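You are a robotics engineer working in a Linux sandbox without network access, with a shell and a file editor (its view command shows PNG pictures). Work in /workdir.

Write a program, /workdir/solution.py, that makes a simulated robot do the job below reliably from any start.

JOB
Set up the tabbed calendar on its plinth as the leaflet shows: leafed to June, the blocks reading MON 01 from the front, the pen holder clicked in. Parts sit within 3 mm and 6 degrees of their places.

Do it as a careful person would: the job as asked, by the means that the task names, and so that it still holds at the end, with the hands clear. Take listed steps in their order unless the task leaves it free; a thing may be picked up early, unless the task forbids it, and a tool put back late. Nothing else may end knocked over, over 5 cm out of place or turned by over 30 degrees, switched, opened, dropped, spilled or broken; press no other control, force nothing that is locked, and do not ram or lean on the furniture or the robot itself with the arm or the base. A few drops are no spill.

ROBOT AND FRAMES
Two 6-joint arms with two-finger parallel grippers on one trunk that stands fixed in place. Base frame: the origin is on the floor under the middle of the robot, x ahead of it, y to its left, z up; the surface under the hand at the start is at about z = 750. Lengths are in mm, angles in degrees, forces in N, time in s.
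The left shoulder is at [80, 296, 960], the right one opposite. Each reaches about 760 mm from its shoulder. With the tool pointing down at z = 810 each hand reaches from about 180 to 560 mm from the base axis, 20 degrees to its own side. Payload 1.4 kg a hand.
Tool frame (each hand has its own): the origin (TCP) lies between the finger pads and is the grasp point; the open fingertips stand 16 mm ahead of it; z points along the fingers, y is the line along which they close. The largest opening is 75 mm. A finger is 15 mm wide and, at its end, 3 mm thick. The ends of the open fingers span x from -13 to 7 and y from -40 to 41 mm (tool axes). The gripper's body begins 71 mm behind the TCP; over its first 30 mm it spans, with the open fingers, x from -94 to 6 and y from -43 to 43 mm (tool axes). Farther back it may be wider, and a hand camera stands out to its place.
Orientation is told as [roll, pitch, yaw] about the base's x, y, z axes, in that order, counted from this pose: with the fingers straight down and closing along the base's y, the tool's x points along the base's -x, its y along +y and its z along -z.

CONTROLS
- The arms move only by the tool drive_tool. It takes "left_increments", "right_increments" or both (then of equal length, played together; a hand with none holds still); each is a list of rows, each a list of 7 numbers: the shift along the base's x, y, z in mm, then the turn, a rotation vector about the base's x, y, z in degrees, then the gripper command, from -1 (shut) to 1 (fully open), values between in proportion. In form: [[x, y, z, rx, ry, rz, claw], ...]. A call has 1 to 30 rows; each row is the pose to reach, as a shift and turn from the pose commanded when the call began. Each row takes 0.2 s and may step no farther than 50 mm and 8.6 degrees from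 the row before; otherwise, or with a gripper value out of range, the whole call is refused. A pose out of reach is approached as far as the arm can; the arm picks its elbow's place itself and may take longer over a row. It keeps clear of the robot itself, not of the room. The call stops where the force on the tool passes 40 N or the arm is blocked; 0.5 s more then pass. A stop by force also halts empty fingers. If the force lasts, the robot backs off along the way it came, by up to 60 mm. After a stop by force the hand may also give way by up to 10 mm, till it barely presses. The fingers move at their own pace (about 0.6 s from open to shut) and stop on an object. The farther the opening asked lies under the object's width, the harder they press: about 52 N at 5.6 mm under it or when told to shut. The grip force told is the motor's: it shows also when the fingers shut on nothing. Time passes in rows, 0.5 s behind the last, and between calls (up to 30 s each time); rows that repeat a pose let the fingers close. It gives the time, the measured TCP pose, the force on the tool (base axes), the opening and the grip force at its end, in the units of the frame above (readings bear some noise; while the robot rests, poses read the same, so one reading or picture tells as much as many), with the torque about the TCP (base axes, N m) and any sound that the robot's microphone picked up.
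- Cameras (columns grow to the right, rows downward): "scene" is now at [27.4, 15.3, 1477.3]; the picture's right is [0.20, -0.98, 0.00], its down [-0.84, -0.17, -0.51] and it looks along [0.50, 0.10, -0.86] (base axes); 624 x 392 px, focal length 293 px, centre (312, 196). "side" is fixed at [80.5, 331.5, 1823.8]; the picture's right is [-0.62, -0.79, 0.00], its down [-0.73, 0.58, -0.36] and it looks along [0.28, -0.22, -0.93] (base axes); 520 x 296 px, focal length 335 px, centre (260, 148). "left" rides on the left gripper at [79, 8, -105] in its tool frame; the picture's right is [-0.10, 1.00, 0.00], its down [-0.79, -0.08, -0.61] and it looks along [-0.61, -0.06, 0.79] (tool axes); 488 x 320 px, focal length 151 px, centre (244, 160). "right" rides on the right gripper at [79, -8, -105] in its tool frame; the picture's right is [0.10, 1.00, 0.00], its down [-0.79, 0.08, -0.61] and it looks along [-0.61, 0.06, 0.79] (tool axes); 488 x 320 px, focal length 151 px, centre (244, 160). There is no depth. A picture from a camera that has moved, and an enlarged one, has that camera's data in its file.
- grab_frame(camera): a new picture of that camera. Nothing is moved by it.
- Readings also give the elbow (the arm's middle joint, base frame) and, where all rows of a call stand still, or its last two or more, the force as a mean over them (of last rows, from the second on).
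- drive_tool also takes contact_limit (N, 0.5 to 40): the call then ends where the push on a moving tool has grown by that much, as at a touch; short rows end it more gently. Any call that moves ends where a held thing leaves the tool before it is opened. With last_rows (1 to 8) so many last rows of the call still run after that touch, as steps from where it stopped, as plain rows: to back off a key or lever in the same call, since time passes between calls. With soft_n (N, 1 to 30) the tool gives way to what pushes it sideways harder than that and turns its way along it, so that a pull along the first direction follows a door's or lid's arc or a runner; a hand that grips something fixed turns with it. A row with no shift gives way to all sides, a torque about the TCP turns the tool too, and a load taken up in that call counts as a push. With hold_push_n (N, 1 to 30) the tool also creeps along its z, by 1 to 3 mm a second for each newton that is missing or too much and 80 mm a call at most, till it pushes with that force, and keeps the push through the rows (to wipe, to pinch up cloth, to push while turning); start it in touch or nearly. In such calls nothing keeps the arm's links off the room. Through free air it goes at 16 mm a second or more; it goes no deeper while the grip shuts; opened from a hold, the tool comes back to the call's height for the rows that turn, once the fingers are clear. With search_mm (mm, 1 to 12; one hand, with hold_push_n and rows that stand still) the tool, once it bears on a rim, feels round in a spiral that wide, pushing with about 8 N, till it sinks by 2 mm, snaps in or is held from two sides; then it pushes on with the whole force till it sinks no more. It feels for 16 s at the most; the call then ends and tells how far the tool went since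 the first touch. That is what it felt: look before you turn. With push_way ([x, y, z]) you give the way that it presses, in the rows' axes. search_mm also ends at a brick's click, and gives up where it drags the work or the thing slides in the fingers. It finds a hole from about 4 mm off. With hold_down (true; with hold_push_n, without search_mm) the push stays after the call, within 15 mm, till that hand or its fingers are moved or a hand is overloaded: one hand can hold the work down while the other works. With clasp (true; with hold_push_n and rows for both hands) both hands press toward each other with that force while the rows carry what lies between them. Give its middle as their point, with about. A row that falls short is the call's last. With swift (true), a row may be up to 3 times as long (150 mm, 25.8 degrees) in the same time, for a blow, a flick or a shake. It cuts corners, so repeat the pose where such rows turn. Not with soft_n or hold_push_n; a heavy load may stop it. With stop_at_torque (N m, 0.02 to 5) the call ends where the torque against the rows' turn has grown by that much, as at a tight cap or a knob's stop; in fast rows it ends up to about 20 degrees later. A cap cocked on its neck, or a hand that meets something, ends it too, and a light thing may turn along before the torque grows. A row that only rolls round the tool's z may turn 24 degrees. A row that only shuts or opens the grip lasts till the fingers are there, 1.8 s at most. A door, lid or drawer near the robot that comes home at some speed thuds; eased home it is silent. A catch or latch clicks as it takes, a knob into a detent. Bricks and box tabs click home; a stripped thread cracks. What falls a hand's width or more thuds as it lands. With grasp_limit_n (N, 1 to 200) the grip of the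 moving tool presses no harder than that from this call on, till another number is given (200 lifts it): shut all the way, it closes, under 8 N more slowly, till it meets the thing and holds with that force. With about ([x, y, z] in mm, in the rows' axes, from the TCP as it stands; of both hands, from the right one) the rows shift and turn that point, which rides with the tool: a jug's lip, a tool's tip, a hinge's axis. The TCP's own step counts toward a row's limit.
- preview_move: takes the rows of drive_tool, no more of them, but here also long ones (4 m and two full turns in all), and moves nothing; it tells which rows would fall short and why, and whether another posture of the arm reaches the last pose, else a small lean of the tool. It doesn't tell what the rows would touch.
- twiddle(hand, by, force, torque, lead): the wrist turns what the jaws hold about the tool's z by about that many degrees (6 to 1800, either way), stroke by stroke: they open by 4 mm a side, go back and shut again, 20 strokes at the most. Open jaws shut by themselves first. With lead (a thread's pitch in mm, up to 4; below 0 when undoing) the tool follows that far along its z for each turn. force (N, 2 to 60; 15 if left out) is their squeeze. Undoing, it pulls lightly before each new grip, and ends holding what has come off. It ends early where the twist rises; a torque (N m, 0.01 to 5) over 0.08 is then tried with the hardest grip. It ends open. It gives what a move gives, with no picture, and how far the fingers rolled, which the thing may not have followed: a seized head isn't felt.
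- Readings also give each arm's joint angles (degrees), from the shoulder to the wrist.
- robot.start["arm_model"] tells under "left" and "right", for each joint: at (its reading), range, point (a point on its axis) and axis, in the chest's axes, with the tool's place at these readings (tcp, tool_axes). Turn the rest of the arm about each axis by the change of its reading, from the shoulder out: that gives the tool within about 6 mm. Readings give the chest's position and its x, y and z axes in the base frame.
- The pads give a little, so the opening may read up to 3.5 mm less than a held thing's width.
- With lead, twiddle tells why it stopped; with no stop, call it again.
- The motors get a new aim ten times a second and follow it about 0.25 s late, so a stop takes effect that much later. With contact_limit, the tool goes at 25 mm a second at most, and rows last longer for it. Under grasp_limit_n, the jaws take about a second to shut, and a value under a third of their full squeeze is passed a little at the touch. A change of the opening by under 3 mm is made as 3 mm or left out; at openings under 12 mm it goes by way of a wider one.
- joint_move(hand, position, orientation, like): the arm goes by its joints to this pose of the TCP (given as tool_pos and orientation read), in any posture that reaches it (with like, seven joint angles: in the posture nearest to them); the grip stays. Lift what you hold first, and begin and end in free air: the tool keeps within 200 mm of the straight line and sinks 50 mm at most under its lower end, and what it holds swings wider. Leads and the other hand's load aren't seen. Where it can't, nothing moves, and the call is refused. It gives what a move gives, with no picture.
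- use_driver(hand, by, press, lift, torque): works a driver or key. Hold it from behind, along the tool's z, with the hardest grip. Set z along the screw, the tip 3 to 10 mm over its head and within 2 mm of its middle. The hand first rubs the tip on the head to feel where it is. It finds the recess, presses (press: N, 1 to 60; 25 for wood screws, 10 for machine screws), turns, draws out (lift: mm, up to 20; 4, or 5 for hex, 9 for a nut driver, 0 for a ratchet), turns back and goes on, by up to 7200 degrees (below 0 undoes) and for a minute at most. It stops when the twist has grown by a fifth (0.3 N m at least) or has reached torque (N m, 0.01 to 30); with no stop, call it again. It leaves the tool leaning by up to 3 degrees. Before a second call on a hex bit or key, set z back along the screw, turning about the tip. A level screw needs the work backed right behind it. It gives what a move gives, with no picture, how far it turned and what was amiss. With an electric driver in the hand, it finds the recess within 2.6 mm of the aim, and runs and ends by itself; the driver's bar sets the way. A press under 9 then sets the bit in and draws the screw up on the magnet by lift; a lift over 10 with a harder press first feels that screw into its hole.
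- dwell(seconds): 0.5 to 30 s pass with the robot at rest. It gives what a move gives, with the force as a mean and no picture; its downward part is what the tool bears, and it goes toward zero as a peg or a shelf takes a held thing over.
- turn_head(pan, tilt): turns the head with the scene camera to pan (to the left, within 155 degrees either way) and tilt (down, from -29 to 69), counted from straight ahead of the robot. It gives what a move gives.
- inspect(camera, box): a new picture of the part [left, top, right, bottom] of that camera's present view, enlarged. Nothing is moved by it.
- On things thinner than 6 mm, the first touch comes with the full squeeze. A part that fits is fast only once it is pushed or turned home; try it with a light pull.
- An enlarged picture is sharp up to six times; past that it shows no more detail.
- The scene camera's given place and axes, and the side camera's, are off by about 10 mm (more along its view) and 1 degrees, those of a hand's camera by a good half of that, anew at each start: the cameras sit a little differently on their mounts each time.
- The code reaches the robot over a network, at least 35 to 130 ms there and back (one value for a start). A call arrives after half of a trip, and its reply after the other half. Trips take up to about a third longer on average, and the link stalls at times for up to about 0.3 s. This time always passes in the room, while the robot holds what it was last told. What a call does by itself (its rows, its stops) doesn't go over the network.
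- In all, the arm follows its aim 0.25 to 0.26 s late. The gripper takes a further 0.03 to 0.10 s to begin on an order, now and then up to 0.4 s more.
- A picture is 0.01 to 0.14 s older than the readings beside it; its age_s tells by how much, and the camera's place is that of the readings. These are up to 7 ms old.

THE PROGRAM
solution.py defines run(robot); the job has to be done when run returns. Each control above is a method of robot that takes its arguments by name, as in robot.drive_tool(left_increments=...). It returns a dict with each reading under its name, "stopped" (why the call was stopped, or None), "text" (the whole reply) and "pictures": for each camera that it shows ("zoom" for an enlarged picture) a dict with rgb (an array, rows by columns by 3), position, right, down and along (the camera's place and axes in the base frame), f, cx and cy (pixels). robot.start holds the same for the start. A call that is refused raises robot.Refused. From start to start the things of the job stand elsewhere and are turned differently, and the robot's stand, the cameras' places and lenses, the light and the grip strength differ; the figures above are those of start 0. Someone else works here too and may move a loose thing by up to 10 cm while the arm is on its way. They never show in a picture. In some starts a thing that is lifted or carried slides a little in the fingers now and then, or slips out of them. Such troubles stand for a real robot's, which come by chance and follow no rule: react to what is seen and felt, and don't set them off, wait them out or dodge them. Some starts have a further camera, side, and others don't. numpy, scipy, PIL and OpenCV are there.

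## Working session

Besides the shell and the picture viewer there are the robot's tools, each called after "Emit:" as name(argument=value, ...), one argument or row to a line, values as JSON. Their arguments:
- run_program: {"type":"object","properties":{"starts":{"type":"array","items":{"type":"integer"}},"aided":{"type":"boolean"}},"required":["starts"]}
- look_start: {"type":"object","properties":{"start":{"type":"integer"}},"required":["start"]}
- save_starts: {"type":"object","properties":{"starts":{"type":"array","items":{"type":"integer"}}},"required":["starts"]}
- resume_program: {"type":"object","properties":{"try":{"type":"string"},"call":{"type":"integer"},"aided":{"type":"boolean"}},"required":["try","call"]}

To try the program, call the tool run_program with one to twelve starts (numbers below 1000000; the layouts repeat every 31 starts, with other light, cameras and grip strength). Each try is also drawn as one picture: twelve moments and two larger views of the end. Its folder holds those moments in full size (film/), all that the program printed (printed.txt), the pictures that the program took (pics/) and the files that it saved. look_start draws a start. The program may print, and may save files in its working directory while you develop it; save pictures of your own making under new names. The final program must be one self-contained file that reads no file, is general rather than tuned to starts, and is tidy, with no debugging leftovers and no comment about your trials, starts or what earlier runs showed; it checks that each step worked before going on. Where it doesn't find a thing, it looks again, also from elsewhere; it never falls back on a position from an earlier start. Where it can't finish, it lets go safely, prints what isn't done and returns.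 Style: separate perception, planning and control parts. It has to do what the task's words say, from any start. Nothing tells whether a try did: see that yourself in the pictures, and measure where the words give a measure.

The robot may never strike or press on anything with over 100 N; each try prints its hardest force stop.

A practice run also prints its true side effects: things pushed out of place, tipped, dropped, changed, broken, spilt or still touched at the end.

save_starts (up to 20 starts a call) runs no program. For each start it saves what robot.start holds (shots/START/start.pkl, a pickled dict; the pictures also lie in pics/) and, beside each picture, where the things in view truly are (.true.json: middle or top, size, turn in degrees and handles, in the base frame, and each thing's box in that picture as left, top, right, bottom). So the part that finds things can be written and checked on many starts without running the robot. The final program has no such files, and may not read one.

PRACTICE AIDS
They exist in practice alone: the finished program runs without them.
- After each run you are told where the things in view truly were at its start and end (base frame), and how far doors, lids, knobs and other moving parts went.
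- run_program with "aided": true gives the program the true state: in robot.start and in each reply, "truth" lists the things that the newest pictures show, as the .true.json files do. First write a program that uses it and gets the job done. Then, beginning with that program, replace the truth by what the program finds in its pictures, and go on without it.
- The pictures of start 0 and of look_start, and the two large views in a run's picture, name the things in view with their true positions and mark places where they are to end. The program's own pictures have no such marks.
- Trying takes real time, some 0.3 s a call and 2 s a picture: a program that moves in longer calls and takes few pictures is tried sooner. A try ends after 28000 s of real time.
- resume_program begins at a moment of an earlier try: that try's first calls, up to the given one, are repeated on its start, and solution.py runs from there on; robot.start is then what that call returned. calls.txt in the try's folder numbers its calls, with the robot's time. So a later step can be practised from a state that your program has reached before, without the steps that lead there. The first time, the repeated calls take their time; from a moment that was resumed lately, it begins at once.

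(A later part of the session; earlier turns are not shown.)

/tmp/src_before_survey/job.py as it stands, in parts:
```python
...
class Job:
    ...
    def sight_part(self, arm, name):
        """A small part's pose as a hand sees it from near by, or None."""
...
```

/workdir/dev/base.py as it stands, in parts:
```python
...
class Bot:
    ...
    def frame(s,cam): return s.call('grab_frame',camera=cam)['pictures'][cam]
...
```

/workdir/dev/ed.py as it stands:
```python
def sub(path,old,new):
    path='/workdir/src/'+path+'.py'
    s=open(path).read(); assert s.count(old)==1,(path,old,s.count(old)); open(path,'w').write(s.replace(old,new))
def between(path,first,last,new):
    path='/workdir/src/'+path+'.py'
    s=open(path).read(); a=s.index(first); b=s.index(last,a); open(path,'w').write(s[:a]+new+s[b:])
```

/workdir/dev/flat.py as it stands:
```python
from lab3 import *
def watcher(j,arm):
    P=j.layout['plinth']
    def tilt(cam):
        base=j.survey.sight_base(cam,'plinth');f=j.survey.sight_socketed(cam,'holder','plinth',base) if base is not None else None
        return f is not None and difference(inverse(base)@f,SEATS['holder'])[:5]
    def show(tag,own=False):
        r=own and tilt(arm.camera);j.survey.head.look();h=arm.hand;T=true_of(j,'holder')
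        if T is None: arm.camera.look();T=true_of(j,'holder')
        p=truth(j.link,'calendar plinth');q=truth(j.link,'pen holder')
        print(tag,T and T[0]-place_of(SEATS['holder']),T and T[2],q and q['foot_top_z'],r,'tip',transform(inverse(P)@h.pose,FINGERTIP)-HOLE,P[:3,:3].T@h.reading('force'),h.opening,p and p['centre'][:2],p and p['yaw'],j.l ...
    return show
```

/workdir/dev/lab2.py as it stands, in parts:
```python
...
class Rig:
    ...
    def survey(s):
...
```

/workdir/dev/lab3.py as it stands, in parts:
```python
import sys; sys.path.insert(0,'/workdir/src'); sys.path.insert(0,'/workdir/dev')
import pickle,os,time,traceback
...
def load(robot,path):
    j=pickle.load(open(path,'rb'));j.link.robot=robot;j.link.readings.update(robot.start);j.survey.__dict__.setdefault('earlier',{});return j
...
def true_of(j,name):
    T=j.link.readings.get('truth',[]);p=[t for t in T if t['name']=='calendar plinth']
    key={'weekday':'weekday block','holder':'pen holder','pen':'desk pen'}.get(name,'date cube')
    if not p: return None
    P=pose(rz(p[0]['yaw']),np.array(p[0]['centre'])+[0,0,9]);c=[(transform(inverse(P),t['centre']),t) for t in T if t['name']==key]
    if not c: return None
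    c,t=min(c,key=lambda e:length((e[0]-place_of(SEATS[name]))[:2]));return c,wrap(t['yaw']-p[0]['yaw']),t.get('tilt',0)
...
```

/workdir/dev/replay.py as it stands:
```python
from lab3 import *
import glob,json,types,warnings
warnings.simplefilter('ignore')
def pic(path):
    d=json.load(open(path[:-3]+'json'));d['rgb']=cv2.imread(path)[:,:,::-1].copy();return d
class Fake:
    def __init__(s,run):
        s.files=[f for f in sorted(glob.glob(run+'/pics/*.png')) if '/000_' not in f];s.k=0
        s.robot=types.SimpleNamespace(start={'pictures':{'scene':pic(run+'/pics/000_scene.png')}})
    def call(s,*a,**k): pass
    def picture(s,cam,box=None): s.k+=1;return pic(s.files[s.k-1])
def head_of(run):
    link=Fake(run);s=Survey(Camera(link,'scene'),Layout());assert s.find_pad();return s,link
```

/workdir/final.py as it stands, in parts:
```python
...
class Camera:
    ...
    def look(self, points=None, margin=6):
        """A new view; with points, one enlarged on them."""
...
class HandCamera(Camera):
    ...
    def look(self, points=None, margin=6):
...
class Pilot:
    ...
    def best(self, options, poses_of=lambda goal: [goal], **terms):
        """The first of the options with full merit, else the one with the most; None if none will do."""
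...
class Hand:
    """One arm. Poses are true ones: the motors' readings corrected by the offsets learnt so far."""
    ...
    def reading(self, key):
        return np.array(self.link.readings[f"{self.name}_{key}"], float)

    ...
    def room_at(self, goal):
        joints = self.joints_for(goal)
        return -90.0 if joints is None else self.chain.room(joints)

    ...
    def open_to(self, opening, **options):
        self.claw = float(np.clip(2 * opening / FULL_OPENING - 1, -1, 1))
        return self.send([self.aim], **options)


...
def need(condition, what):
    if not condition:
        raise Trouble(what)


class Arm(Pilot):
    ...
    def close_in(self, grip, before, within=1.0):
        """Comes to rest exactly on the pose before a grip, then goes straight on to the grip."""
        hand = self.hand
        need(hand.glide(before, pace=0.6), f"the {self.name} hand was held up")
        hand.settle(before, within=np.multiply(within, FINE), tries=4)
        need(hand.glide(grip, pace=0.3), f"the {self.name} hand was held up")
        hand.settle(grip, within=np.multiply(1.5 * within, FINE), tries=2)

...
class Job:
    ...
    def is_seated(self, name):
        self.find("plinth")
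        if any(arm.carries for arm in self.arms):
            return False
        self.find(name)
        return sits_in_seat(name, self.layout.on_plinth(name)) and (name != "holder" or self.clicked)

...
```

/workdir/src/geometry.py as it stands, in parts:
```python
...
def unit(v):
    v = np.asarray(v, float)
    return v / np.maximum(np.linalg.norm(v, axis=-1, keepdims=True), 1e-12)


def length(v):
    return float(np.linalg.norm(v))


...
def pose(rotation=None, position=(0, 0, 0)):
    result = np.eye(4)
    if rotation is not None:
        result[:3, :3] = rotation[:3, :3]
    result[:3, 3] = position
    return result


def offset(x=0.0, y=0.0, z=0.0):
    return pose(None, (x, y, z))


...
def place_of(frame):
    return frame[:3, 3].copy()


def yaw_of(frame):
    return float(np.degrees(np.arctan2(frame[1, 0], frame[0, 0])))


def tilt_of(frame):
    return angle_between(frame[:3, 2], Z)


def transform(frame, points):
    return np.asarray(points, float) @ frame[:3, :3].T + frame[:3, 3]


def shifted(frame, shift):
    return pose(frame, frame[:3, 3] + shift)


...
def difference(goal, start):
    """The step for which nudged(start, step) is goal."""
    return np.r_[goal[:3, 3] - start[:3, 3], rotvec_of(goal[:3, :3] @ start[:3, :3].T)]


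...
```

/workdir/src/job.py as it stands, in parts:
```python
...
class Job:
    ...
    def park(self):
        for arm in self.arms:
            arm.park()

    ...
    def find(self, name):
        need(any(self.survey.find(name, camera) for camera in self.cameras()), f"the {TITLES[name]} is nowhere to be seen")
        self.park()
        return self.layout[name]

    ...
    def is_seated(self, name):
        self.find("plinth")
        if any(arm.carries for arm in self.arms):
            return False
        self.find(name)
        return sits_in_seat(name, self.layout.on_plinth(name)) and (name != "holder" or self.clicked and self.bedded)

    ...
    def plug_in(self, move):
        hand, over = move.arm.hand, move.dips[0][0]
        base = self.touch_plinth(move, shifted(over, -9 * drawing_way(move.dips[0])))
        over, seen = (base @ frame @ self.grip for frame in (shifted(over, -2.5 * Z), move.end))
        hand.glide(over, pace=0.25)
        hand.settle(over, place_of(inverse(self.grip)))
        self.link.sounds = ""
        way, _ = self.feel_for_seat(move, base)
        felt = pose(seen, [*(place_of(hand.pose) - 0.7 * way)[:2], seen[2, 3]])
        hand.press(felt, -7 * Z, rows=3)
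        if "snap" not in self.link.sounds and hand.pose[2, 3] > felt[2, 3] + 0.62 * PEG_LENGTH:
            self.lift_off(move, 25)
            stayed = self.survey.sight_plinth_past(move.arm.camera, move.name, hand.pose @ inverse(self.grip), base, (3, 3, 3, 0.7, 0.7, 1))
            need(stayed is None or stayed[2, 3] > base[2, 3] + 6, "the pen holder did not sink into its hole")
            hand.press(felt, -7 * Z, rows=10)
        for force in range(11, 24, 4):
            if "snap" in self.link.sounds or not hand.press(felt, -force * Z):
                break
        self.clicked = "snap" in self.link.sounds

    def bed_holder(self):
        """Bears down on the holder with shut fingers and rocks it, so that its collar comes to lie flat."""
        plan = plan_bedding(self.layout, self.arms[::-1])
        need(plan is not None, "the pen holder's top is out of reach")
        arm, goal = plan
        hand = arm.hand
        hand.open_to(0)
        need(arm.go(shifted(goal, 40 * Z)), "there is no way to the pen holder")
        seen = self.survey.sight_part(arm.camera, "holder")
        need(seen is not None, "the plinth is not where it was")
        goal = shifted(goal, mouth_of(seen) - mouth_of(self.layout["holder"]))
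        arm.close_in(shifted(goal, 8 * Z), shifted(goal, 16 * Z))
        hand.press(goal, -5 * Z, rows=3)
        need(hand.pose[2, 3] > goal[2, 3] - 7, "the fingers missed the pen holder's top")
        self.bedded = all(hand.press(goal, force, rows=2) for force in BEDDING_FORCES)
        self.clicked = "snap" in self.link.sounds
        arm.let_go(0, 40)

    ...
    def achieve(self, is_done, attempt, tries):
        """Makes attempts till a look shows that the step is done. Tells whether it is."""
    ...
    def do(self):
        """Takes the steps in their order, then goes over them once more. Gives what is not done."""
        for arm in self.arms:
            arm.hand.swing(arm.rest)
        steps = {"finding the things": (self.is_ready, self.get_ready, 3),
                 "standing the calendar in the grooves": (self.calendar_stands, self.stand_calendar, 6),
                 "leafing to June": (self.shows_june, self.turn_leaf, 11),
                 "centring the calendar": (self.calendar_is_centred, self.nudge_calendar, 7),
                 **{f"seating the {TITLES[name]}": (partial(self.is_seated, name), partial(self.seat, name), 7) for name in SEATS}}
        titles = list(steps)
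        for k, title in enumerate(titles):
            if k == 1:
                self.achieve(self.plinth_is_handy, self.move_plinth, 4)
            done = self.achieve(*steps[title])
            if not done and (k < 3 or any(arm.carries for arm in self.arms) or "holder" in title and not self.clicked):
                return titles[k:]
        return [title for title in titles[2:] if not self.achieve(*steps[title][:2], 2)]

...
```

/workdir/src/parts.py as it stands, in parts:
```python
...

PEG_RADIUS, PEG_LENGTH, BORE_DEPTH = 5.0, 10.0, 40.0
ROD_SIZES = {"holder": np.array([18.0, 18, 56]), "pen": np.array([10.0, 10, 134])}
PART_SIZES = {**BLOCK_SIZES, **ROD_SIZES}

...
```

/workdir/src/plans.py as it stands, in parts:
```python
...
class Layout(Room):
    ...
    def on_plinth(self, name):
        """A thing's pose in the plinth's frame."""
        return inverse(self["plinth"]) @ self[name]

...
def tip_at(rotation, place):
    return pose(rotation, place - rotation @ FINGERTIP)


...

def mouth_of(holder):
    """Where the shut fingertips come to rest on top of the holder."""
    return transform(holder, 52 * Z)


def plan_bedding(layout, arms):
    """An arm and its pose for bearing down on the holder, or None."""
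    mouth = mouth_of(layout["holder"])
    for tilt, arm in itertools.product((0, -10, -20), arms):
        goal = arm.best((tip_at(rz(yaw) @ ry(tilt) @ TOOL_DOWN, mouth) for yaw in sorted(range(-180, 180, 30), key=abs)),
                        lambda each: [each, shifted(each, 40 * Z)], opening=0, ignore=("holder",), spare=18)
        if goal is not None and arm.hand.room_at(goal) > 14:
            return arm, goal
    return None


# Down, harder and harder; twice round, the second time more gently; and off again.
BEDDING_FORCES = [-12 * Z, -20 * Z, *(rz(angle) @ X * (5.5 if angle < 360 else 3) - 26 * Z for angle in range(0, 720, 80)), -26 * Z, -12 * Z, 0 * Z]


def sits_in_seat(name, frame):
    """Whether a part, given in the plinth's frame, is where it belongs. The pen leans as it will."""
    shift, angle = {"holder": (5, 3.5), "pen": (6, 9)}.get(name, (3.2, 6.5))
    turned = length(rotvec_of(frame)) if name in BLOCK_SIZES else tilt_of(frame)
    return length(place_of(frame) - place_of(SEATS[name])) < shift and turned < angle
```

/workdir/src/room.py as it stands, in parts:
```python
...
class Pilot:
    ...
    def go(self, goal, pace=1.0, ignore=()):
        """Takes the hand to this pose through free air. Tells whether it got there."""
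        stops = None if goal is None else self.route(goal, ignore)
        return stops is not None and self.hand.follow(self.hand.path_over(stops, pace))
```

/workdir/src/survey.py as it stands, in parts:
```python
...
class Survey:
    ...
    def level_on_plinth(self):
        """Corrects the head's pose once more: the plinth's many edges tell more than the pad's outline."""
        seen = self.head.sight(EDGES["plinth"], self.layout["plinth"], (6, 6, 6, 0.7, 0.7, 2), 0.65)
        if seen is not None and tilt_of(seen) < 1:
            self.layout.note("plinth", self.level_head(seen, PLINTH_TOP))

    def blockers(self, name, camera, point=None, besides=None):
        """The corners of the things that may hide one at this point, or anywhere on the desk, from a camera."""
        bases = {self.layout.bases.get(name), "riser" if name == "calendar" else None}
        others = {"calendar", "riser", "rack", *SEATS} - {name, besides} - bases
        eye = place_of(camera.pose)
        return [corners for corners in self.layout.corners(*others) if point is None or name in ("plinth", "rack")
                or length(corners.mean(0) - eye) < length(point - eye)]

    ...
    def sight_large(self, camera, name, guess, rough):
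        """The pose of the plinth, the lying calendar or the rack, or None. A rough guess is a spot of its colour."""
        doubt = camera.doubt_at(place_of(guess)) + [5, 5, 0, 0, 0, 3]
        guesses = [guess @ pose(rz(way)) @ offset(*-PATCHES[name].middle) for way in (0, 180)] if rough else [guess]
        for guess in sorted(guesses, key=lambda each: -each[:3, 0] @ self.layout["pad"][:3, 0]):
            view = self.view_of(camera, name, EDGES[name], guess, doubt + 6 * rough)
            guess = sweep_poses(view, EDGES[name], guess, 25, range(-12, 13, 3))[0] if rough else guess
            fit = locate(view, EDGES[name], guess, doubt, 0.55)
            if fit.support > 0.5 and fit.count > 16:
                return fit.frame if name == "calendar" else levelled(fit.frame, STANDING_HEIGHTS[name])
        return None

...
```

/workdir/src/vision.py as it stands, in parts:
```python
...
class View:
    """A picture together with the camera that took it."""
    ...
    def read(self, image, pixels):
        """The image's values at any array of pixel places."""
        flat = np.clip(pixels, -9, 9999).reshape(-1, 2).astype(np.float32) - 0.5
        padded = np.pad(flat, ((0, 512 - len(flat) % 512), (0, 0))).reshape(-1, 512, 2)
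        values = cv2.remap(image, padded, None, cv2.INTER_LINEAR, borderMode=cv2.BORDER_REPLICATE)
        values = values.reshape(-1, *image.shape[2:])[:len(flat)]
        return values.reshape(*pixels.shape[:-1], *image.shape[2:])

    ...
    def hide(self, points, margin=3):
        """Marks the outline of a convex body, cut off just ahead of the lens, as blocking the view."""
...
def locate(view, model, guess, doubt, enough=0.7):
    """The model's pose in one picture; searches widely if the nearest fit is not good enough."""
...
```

View /tmp/a.png

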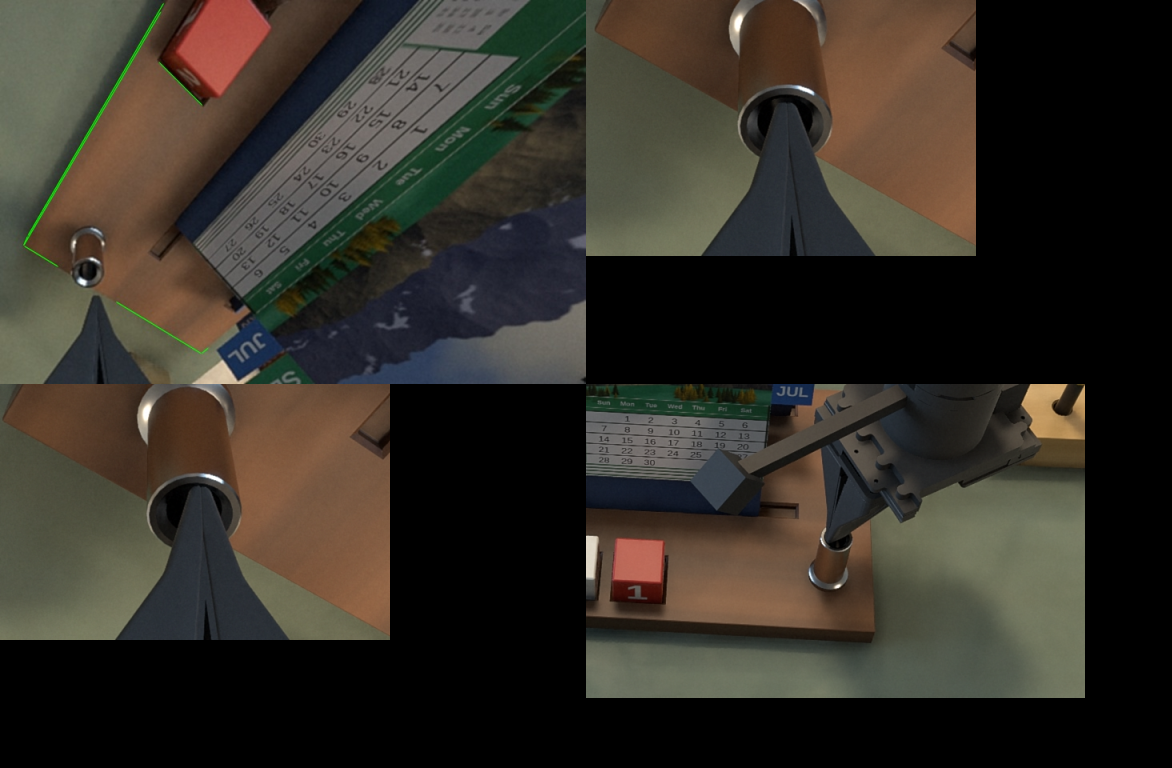

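```bash
cd /workdir && ./py - <<'E'
from ed import *
import re
s=open('src/plans.py').read()
a=s.index('def mouth_of');b=s.index('def sits_in_seat')
s=s[:a]+'''def plan_bedding(layout, arms):
    """An arm, and the pose in the holder's frame in which its shut fingertips lie across the rim; or None."""
    for arm in arms:
        touches = (pose(rz(yaw)) @ tip_at(TOOL_DOWN, RIM) for yaw in range(0, 360, 20))
        touch = arm.best(touches, lambda each: [shifted(layout["holder"] @ each, up * Z) for up in (0, 40)],
                         opening=0, ignore=("holder",), spare=25)
        if touch is not None and arm.hand.room_at(layout["holder"] @ touch) > 14:
            return arm, touch
    return None


def bedding_forces(touch):
    """The forces on the rim, in the holder's frame. Their line circles the collar's middle, but never leaves the collar."""
    line = unit(PEG_LENGTH * Z - transform(touch, FINGERTIP))
    rocking = [26 * line + rz(angle) @ X * (3 - angle / 400) for angle in range(0, 720, 90)]
    return [12 * line, 20 * line, 26 * line, *rocking, 26 * line, 12 * line, 0 * line]


'''+s[b:]
open('src/plans.py','w').write(s)
sub('parts','''PEG_RADIUS, PEG_LENGTH, BORE_DEPTH = 5.0, 10.0, 40.0
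''','''PEG_RADIUS, PEG_LENGTH, BORE_DEPTH = 5.0, 10.0, 40.0
RIM = np.array([8.3, 0, 56])
''')
s=open('src/job.py').read()
a=s.index('        arm, goal = plan\n');b=s.index('        self.clicked = "snap" in self.link.sounds\n        arm.let_go')
s=s[:a]+'''        arm, touch = plan
        hand = arm.hand
        hand.open_to(0)
        need(arm.go(shifted(self.layout["holder"] @ touch, 40 * Z)), "there is no way to the pen holder")
        seen = self.survey.sight_part(arm.camera, "holder")
        need(seen is not None, "the plinth is not where it was")
        goal = seen @ touch
        arm.close_in(shifted(goal, 5 * Z), shifted(goal, 14 * Z))
        hand.press(goal, -5 * Z, rows=3)
        need(hand.pose[2, 3] > goal[2, 3] - 8, "the fingers missed the pen holder's rim")
        self.bedded = all(hand.press(goal, rz(yaw_of(seen)) @ force, rows=2) for force in bedding_forces(touch))
'''+s[b:]
open('src/job.py','w').write(s)
E
cat > solution.py <<'E'
import sys; sys.path.insert(0,'/workdir/dev')
from flat import *
def run(robot):
    S=['087_start100/state_378','087_start102/state_332','087_start96/state_383','087_start93/state_412','079_start29/state_385']
    j=load(robot,min([f'/workdir/runs/{s}.pkl' for s in S],key=lambda p:abs(pickle.load(open(p,'rb')).link.readings['clock']-robot.start['clock'])));a=j.right;h=a.hand;L=j.layout;P=L['plinth']
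    press=Hand.press;n=[0]
    def p(s,goal,force,rows=1):
        r=press(s,goal,force,rows);n[0]+=1;T=true_of(j,'holder')
        print(np.round(force),T and T[2],difference(s.pose,goal)[:3].round(),(s.reading('force')+force).round())
        if n[0]==4: cv2.imwrite(f'c_r.png',a.camera.look(transform(h.pose,[FINGERTIP]),1).rgb[:,:,::-1].astype(np.uint8))
        return r
    Hand.press=p
    j.bed_holder();j.park();j.find('holder');print(true_of(j,'holder'),difference(L.on_plinth('holder'),SEATS['holder']))
E
```

```text
(no output)
```

Emit:
resume_program(
  try="087_start100",
  call=378,
  aided=true,
)

```text
start 100: the program ran to its end; ended at 497 s after 33 calls; force stops 0; side effects: none; picture: runs/089_start100/film.png
truly, at the start (base frame, mm): calendar plinth middle [459.0, 45.0, 764.0], turned -90.0 degrees; date cube middle [275.0, 0.0, 770.0], turned 40.0 degrees; tabbed calendar middle [428.0, 382.0, 794.0], turned -90.0 degrees; weekday block middle [354.0, -212.0, 770.0], turned 173.0 degrees; date cube middle [295.0, -82.0, 770.0], turned 81.0 degrees; desk pen middle [529.0, -248.0, 827.0], turned -90.0 degrees; pen holder middle [530.0, -190.0, 807.0], turned -90.0 degrees; desk pad middle [431.0, 82.0, 752.0], turned -90.0 degrees; back board middle [417.0, 382.0, 792.0], turned to -0.0 degrees (shut 0.0, open 28.0); tabbed january leaf middle [437.0, 380.0, 798.0], turned to -0.0 degrees (shut 0.0, open 329.0); tabbed march leaf middle [437.0, 380.0, 798.0], turned to -0.0 degrees (shut 0.0, open 329.0); tabbed may leaf middle [437.0, 380.0, 797.0], turned to -0.0 degrees (shut 0.0, open 329.0); tabbed july leaf middle [438.0, 380.0, 797.0], turned to -0.0 degrees (shut 0.0, open 329.0); tabbed september leaf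 middle [438.0, 380.0, 796.0], turned to -0.0 degrees (shut 0.0, open 329.0); tabbed november leaf middle [438.0, 380.0, 796.0], turned to -0.0 degrees (shut 0.0, open 329.0); tabbed february leaf middle [437.0, 384.0, 798.0], turned to -0.0 degrees (shut 0.0, open 329.0)
truly, at the end (base frame, mm): calendar plinth middle [459.0, 44.0, 764.0], turned -90.0 degrees; date cube middle [397.0, 67.0, 782.0], turned -90.0 degrees; tabbed calendar middle [470.0, 62.0, 855.0], turned -91.0 degrees; weekday block middle [397.0, 124.0, 782.0], turned -90.0 degrees; date cube middle [396.0, 26.0, 782.0], turned -90.0 degrees; desk pen middle [529.0, -248.0, 827.0], turned -90.0 degrees; pen holder middle [405.0, -90.0, 791.0], turned -136.0 degrees; memo block middle [457.0, 382.0, 773.0], turned -91.0 degrees; pen middle [400.0, -605.0, 755.0], turned 5.0 degrees; pen middle [440.0, -560.0, 755.0], turned -10.0 degrees; highlighter middle [420.0, -655.0, 759.0], turned -4.0 degrees; pad of post slips middle [370.0, -800.0, 754.0], turned -86.0 degrees
truly, parts that move: back board turns from 0 (shut) to 28 (open) degrees: -0 at the start, -0 to -0 on the way, -0 at the end; tabbed january leaf turns from 0 (shut) to 329 (open) degrees: -0 at the start, -0 to 329.2 on the way, 329.2 at the end; tabbed march leaf turns from 0 (shut) to 329 (open) degrees: -0 at the start, -0 to 329.3 on the way, 329.2 at the end; tabbed may leaf turns from 0 (shut) to 329 (open) degrees: -0 at the start, -0 to -0 on the way, -0 at the end; tabbed july leaf turns from 0 (shut) to 329 (open) degrees: -0 at the start, -0 to -0 on the way, -0 at the end; tabbed september leaf turns from 0 (shut) to 329 (open) degrees: -0 at the start, -0 to -0 on the way, -0 at the end; tabbed november leaf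 turns from 0 (shut) to 329 (open) degrees: -0 at the start, -0 to -0 on the way, -0 at the end; tabbed february leaf turns from 0 (shut) to 329 (open) degrees: -0 at the start, -0 to -0 on the way, -0 at the end
[-0. -0. -5.] 1 [-1. -2.  0.] [0. 0. 3.]
[  1.  -2. -12.] 0 [ 0. -3. -0.] [1. 0. 4.]
[  2.  -3. -20.] 0 [ 0. -3. -0.] [-1.  1.  3.]
[  3.  -3. -26.] 0 [-2. -5. -3.] [-2. -2.  0.]
[  3.  -6. -26.] 0 [-1. -8. -5.] [-2.  0.  2.]
[  6.  -3. -26.] 0 [-0. -4. -4.] [-2. -2.  2.]
[  3.  -1. -26.] 0 [-1. -4. -4.] [-3. -3.  3.]
[  1.  -4. -26.] 0 [-3. -7. -5.] [-4. -3.  1.]
[  3.  -6. -26.] 0 [-1. -6. -4.] [-4. -1.  1.]
[  5.  -3. -26.] 0 [ 0. -4. -3.] [-3. -3.  1.]
[  3.  -2. -26.] 0 [-1. -4. -4.] [-3. -4.  0.]
[  2.  -4. -26.] 0 [-2. -5. -4.] [-2. -4.  0.]
[  3.  -3. -26.] 0 [-2. -5. -4.] [-2. -1.  2.]
[  1.  -2. -12.] 0 [ 0. -3. -0.] [-3. -2.  1.]
[0. 0. 0.] 0 [-0. -0.  1.] [-0. -0.  1.]
(array([134., -54.,  18.]), -46.0, 0) [-0.  -0.1  0.  -0.2  0.  -0. ]
```

```bash
cd /workdir; sed -i "s/print(np.round(force),T and T\[2\].*/print(T and T[2],end=' ')/" solution.py
```

```text
(no output)
```

Emit:
resume_program(
  try="079_start29",
  call=385,
  aided=true,
)

```text
start 29: the program ran to its end; ended at 530 s after 33 calls; force stops 0; side effects: none; picture: runs/090_start29/film.png
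truly, at the start (base frame, mm): calendar plinth middle [500.0, 207.0, 764.0], turned -92.0 degrees; date cube middle [400.0, -236.0, 770.0], turned 130.0 degrees; tabbed calendar middle [480.0, 469.0, 794.0], turned -89.0 degrees; weekday block middle [431.0, -138.0, 770.0], turned -165.0 degrees; date cube middle [667.0, -214.0, 768.0], turned 174.0 degrees; desk pen middle [592.0, -160.0, 827.0], turned -89.0 degrees; pen holder middle [592.0, -102.0, 807.0], turned -89.0 degrees; pen middle [450.0, -555.0, 755.0], turned 5.0 degrees; pen middle [490.0, -510.0, 755.0], turned -10.0 degrees; desk pad middle [488.0, 169.0, 752.0], turned -89.0 degrees; highlighter middle [470.0, -605.0, 759.0], turned -4.0 degrees; back board middle [469.0, 469.0, 792.0], turned to -0.0 degrees (shut 0.0, open 28.0); tabbed january leaf middle [489.0, 467.0, 798.0], turned to -0.0 degrees (shut 0.0, open 329.0); tabbed march leaf middle [489.0, 467.0, 798.0], turned to -0.0 degrees (shut 0.0, open 329.0); pad of post slips middle [420.0, -750.0, 754.0], turned -86.0 degrees; tabbed may leaf middle [490.0, 467.0, 797.0], turned to -0.0 degrees (shut 0.0, open 329.0)
truly, at the end (base frame, mm): calendar plinth middle [512.0, 136.0, 764.0], turned -89.0 degrees; date cube middle [449.0, 157.0, 782.0], turned -89.0 degrees; tabbed calendar middle [522.0, 152.0, 855.0], turned -89.0 degrees; weekday block middle [447.0, 214.0, 782.0], turned -89.0 degrees; date cube middle [450.0, 116.0, 782.0], turned -89.0 degrees; desk pen middle [591.0, -161.0, 827.0], turned -87.0 degrees; pen holder middle [462.0, 0.0, 791.0], turned -89.0 degrees; pen middle [450.0, -555.0, 755.0], turned 5.0 degrees; memo block middle [509.0, 469.0, 773.0], turned -90.0 degrees; pen middle [490.0, -510.0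, 755.0], turned -10.0 degrees; highlighter middle [470.0, -605.0, 759.0], turned -4.0 degrees; pad of post slips middle [420.0, -750.0, 754.0], turned -86.0 degrees; tabbed june leaf middle [522.0, 154.0, 865.0], turned to -0.0 degrees (shut 0.0, open 329.0); tabbed august leaf middle [522.0, 154.0, 865.0], turned to -0.0 degrees (shut 0.0, open 329.0); tabbed october leaf middle [523.0, 154.0, 865.0], turned to -0.0 degrees (shut 0.0, open 329.0); tabbed december leaf middle [524.0, 154.0, 865.0], turned to -0.0 degrees (shut 0.0, open 329.0)
truly, parts that move: back board turns from 0 (shut) to 28 (open) degrees: -0 at the start, -0 to -0 on the way, -0 at the end; tabbed january leaf turns from 0 (shut) to 329 (open) degrees: -0 at the start, -0 to 329.2 on the way, 329.2 at the end; tabbed march leaf turns from 0 (shut) to 329 (open) degrees: -0 at the start, -0 to 329.2 on the way, 329.2 at the end; tabbed may leaf turns from 0 (shut) to 329 (open) degrees: -0 at the start, -0 to -0 on the way, -0 at the end; tabbed june leaf turns from 0 (shut) to 329 (open) degrees: -0 at the start, -0 to -0 on the way, -0 at the end; tabbed august leaf turns from 0 (shut) to 329 (open) degrees: -0 at the start, -0 to -0 on the way, -0 at the end; tabbed october leaf turns from 0 (shut) to 329 (open) degrees: -0 at the start, -0 to -0 on the way, -0 at the end; tabbed july leaf turns from 0 (shut) to 329 (open) degrees: -0 at the start, -0 to -0 on the way, -0 at the end
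4 4 4 4 4 0 0 0 0 0 0 0 0 0 0 (array([135.1, -52.4,  18. ]), 0.0, 0) [-0.1 -0.   0.1 -0.6 -0.1 -0. ]
```

Emit:
resume_program(
  try="087_start96",
  call=383,
  aided=true,
)

```text
start 96: the program ran to its end; ended at 509 s after 29 calls; force stops 0; side effects: none; picture: runs/091_start96/film.png
truly, at the start (base frame, mm): calendar plinth middle [510.0, 42.0, 764.0], turned -90.0 degrees; date cube middle [654.0, -266.0, 768.0], turned 10.0 degrees; tabbed calendar middle [480.0, 379.0, 794.0], turned -90.0 degrees; weekday block middle [396.0, -213.0, 770.0], turned -174.0 degrees; date cube middle [467.0, -317.0, 770.0], turned -122.0 degrees; desk pen middle [579.0, -251.0, 827.0], turned -90.0 degrees; pen holder middle [580.0, -193.0, 807.0], turned -90.0 degrees; desk pad middle [482.0, 79.0, 752.0], turned -90.0 degrees; back board middle [468.0, 379.0, 792.0], turned to -0.0 degrees (shut 0.0, open 28.0); tabbed january leaf middle [488.0, 377.0, 798.0], turned to -0.0 degrees (shut 0.0, open 329.0); tabbed march leaf middle [489.0, 377.0, 798.0], turned to -0.0 degrees (shut 0.0, open 329.0); tabbed may leaf middle [489.0, 377.0, 797.0], turned to -0.0 degrees (shut 0.0, open 329.0); tabbed july leaf middle [489.0, 377.0, 797.0], turned to -0.0 degrees (shut 0.0, open 329.0); tabbed september leaf middle [490.0, 377.0, 796.0], turned to -0.0 degrees (shut 0.0, open 329.0); tabbed november leaf middle [490.0, 377.0, 796.0], turned to -0.0 degrees (shut 0.0, open 329.0); tabbed february leaf middle [488.0, 381.0, 798.0], turned to -0.0 degrees (shut 0.0, open 329.0)
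truly, at the end (base frame, mm): calendar plinth middle [509.0, 41.0, 764.0], turned -90.0 degrees; date cube middle [447.0, 64.0, 782.0], turned -90.0 degrees; tabbed calendar middle [520.0, 58.0, 855.0], turned -90.0 degrees; weekday block middle [447.0, 121.0, 782.0], turned -90.0 degrees; date cube middle [446.0, 23.0, 782.0], turned -90.0 degrees; desk pen middle [576.0, -248.0, 827.0], turned -89.0 degrees; pen holder middle [455.0, -93.0, 791.0], turned -136.0 degrees; memo block middle [507.0, 379.0, 773.0], turned -91.0 degrees; pen middle [450.0, -655.0, 755.0], turned 5.0 degrees; pen middle [490.0, -610.0, 755.0], turned -10.0 degrees; highlighter middle [470.0, -705.0, 759.0], turned -4.0 degrees
truly, parts that move: back board turns from 0 (shut) to 28 (open) degrees: -0 at the start, -0 to 28 on the way, 27.9 at the end; tabbed january leaf turns from 0 (shut) to 329 (open) degrees: -0 at the start, -0 to 329.4 on the way, 329.2 at the end; tabbed march leaf turns from 0 (shut) to 329 (open) degrees: -0 at the start, -0 to 329.3 on the way, 329.2 at the end; tabbed may leaf turns from 0 (shut) to 329 (open) degrees: -0 at the start, -0 to 329.3 on the way, 329.3 at the end; tabbed july leaf turns from 0 (shut) to 329 (open) degrees: -0 at the start, -0 to -0 on the way, -0 at the end; tabbed september leaf turns from 0 (shut) to 329 (open) degrees: -0 at the start, -0 to -0 on the way, -0 at the end; tabbed november leaf turns from 0 (shut) to 329 (open) degrees: -0 at the start, -0 to -0 on the way, -0 at the end; tabbed february leaf turns from 0 (shut) to 329 (open) degrees: -0 at the start, -0 to 329.3 on the way, 329.3 at the end
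2 2 2 2 2 0 0 0 0 0 0 0 0 0 0 (array([134., -54.,  18.]), -46.0, 0) [-0.1 -0.   0.  -0.3  0.2  0. ]
```

```bash
cd /workdir && ./py - <<'E'
from ed import *
sub('job','(name != "holder" or self.clicked and self.bedded)','(name != "holder" or self.clicked)')
sub('job','''    def bed_holder(self):
        """Bears down on the holder with shut fingers and rocks it, so that its collar comes to lie flat."""''','''    def holder_is_upright(self):
        return self.bedded and tilt_of(self.find("holder")) < 1.1

    def bed_holder(self):
        """Bears down on the holder's rim with shut fingers and rocks it, so that its collar comes to lie flat."""''')
sub('job','''        titles = list(steps)
        for k, title in enumerate(titles):
            if k == 1:
                self.achieve(self.plinth_is_handy, self.move_plinth, 4)
''','''        titles = list(steps)
        preparations = {titles[1]: (self.plinth_is_handy, self.move_plinth, 4), titles[-1]: (self.holder_is_upright, self.bed_holder, 3)}
        for k, title in enumerate(titles):
            if title in preparations:
                self.achieve(*preparations[title])
''')
E
sed -i 's/assert s.find_pad();/assert s.find_pad(s.head.turn(0,0));/' dev/replay.py
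./py - <<'E'
from replay import *
import sys
for run in ['087_start99','087_start95','087_start98','087_start101','074_start29','074_start22']:
    s,link=head_of('runs/'+run);k0=link.k
    out=[]
    for name in ('plinth','calendar','rack'):
        k=link.k
        assert s.find(name,s.head)
        if name=='plinth': s.level_on_plinth()
        view=View(pic(link.files[k]),s.head.pose);T=s.layout[name];r=[]
        for c in s.blockers(name,s.head,place_of(T)): view.hide(c)
        for d in ([0,0],[20,0],[40,0],[60,0],[-40,0],[-80,0],[0,30],[0,-60]):
            f=locate(view,EDGES[name],T@offset(*d,0),np.array([6,6,.3,.1,.1,3.4]),.55)
            e=length(difference(f.frame,T)[:3])
            if e>4 and f.support>.4 or d==[0,0]: r.append(f'{e:.0f}:{f.support:.2f}/{f.weakest:.2f}')
        out.append(name[:3]+' '+' '.join(r))
    print(run,' | '.join(out))
E
```

```text
087_start99 pli 0:0.88/0.84 42:0.61/0.12 42:0.60/0.08 30:0.61/0.10 62:0.56/0.08 | cal 1:0.99/0.99 63:0.40/0.39 | rac 0:0.86/0.75 44:0.44/0.22 45:0.45/0.25 32:0.45/0.09 24:0.40/0.36
087_start95 pli 0:0.88/0.85 17:0.65/0.08 32:0.63/0.11 42:0.62/0.15 40:0.61/0.15 61:0.52/0.08 | cal 1:0.98/0.97 | rac 0:0.91/0.86 38:0.42/0.14 33:0.42/0.04
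087_start98 pli 0:0.92/0.90 20:0.66/0.05 41:0.64/0.14 41:0.64/0.14 40:0.64/0.15 81:0.51/0.09 | cal 1:0.98/0.97 64:0.42/0.38 | rac 0:0.85/0.69 42:0.46/0.23 43:0.46/0.22 27:0.45/0.07
087_start101 pli 0:0.93/0.91 24:0.69/0.07 42:0.66/0.13 42:0.64/0.13 30:0.66/0.12 62:0.58/0.09 | cal 1:0.98/0.97 64:0.42/0.41 | rac 0:0.92/0.87 41:0.44/0.23 33:0.42/0.08
074_start29 pli 0:0.85/0.83 41:0.61/0.14 41:0.61/0.15 41:0.60/0.18 81:0.52/0.09 | cal 1:0.58/0.51 | rac 0:0.88/0.84 37:0.47/0.19 37:0.47/0.18 25:0.47/0.04Traceback (most recent call last):
  File "<stdin>", line 8, in <module>
AssertionError
```

```bash
cd /workdir && ./py - <<'E'
from ed import *
sub('survey','if fit.support > 0.5 and fit.count > 16:','if fit.support > 0.5 and fit.weakest > 0.3 and fit.count > 16:')
E
./rs
```

```text
(no output)
```

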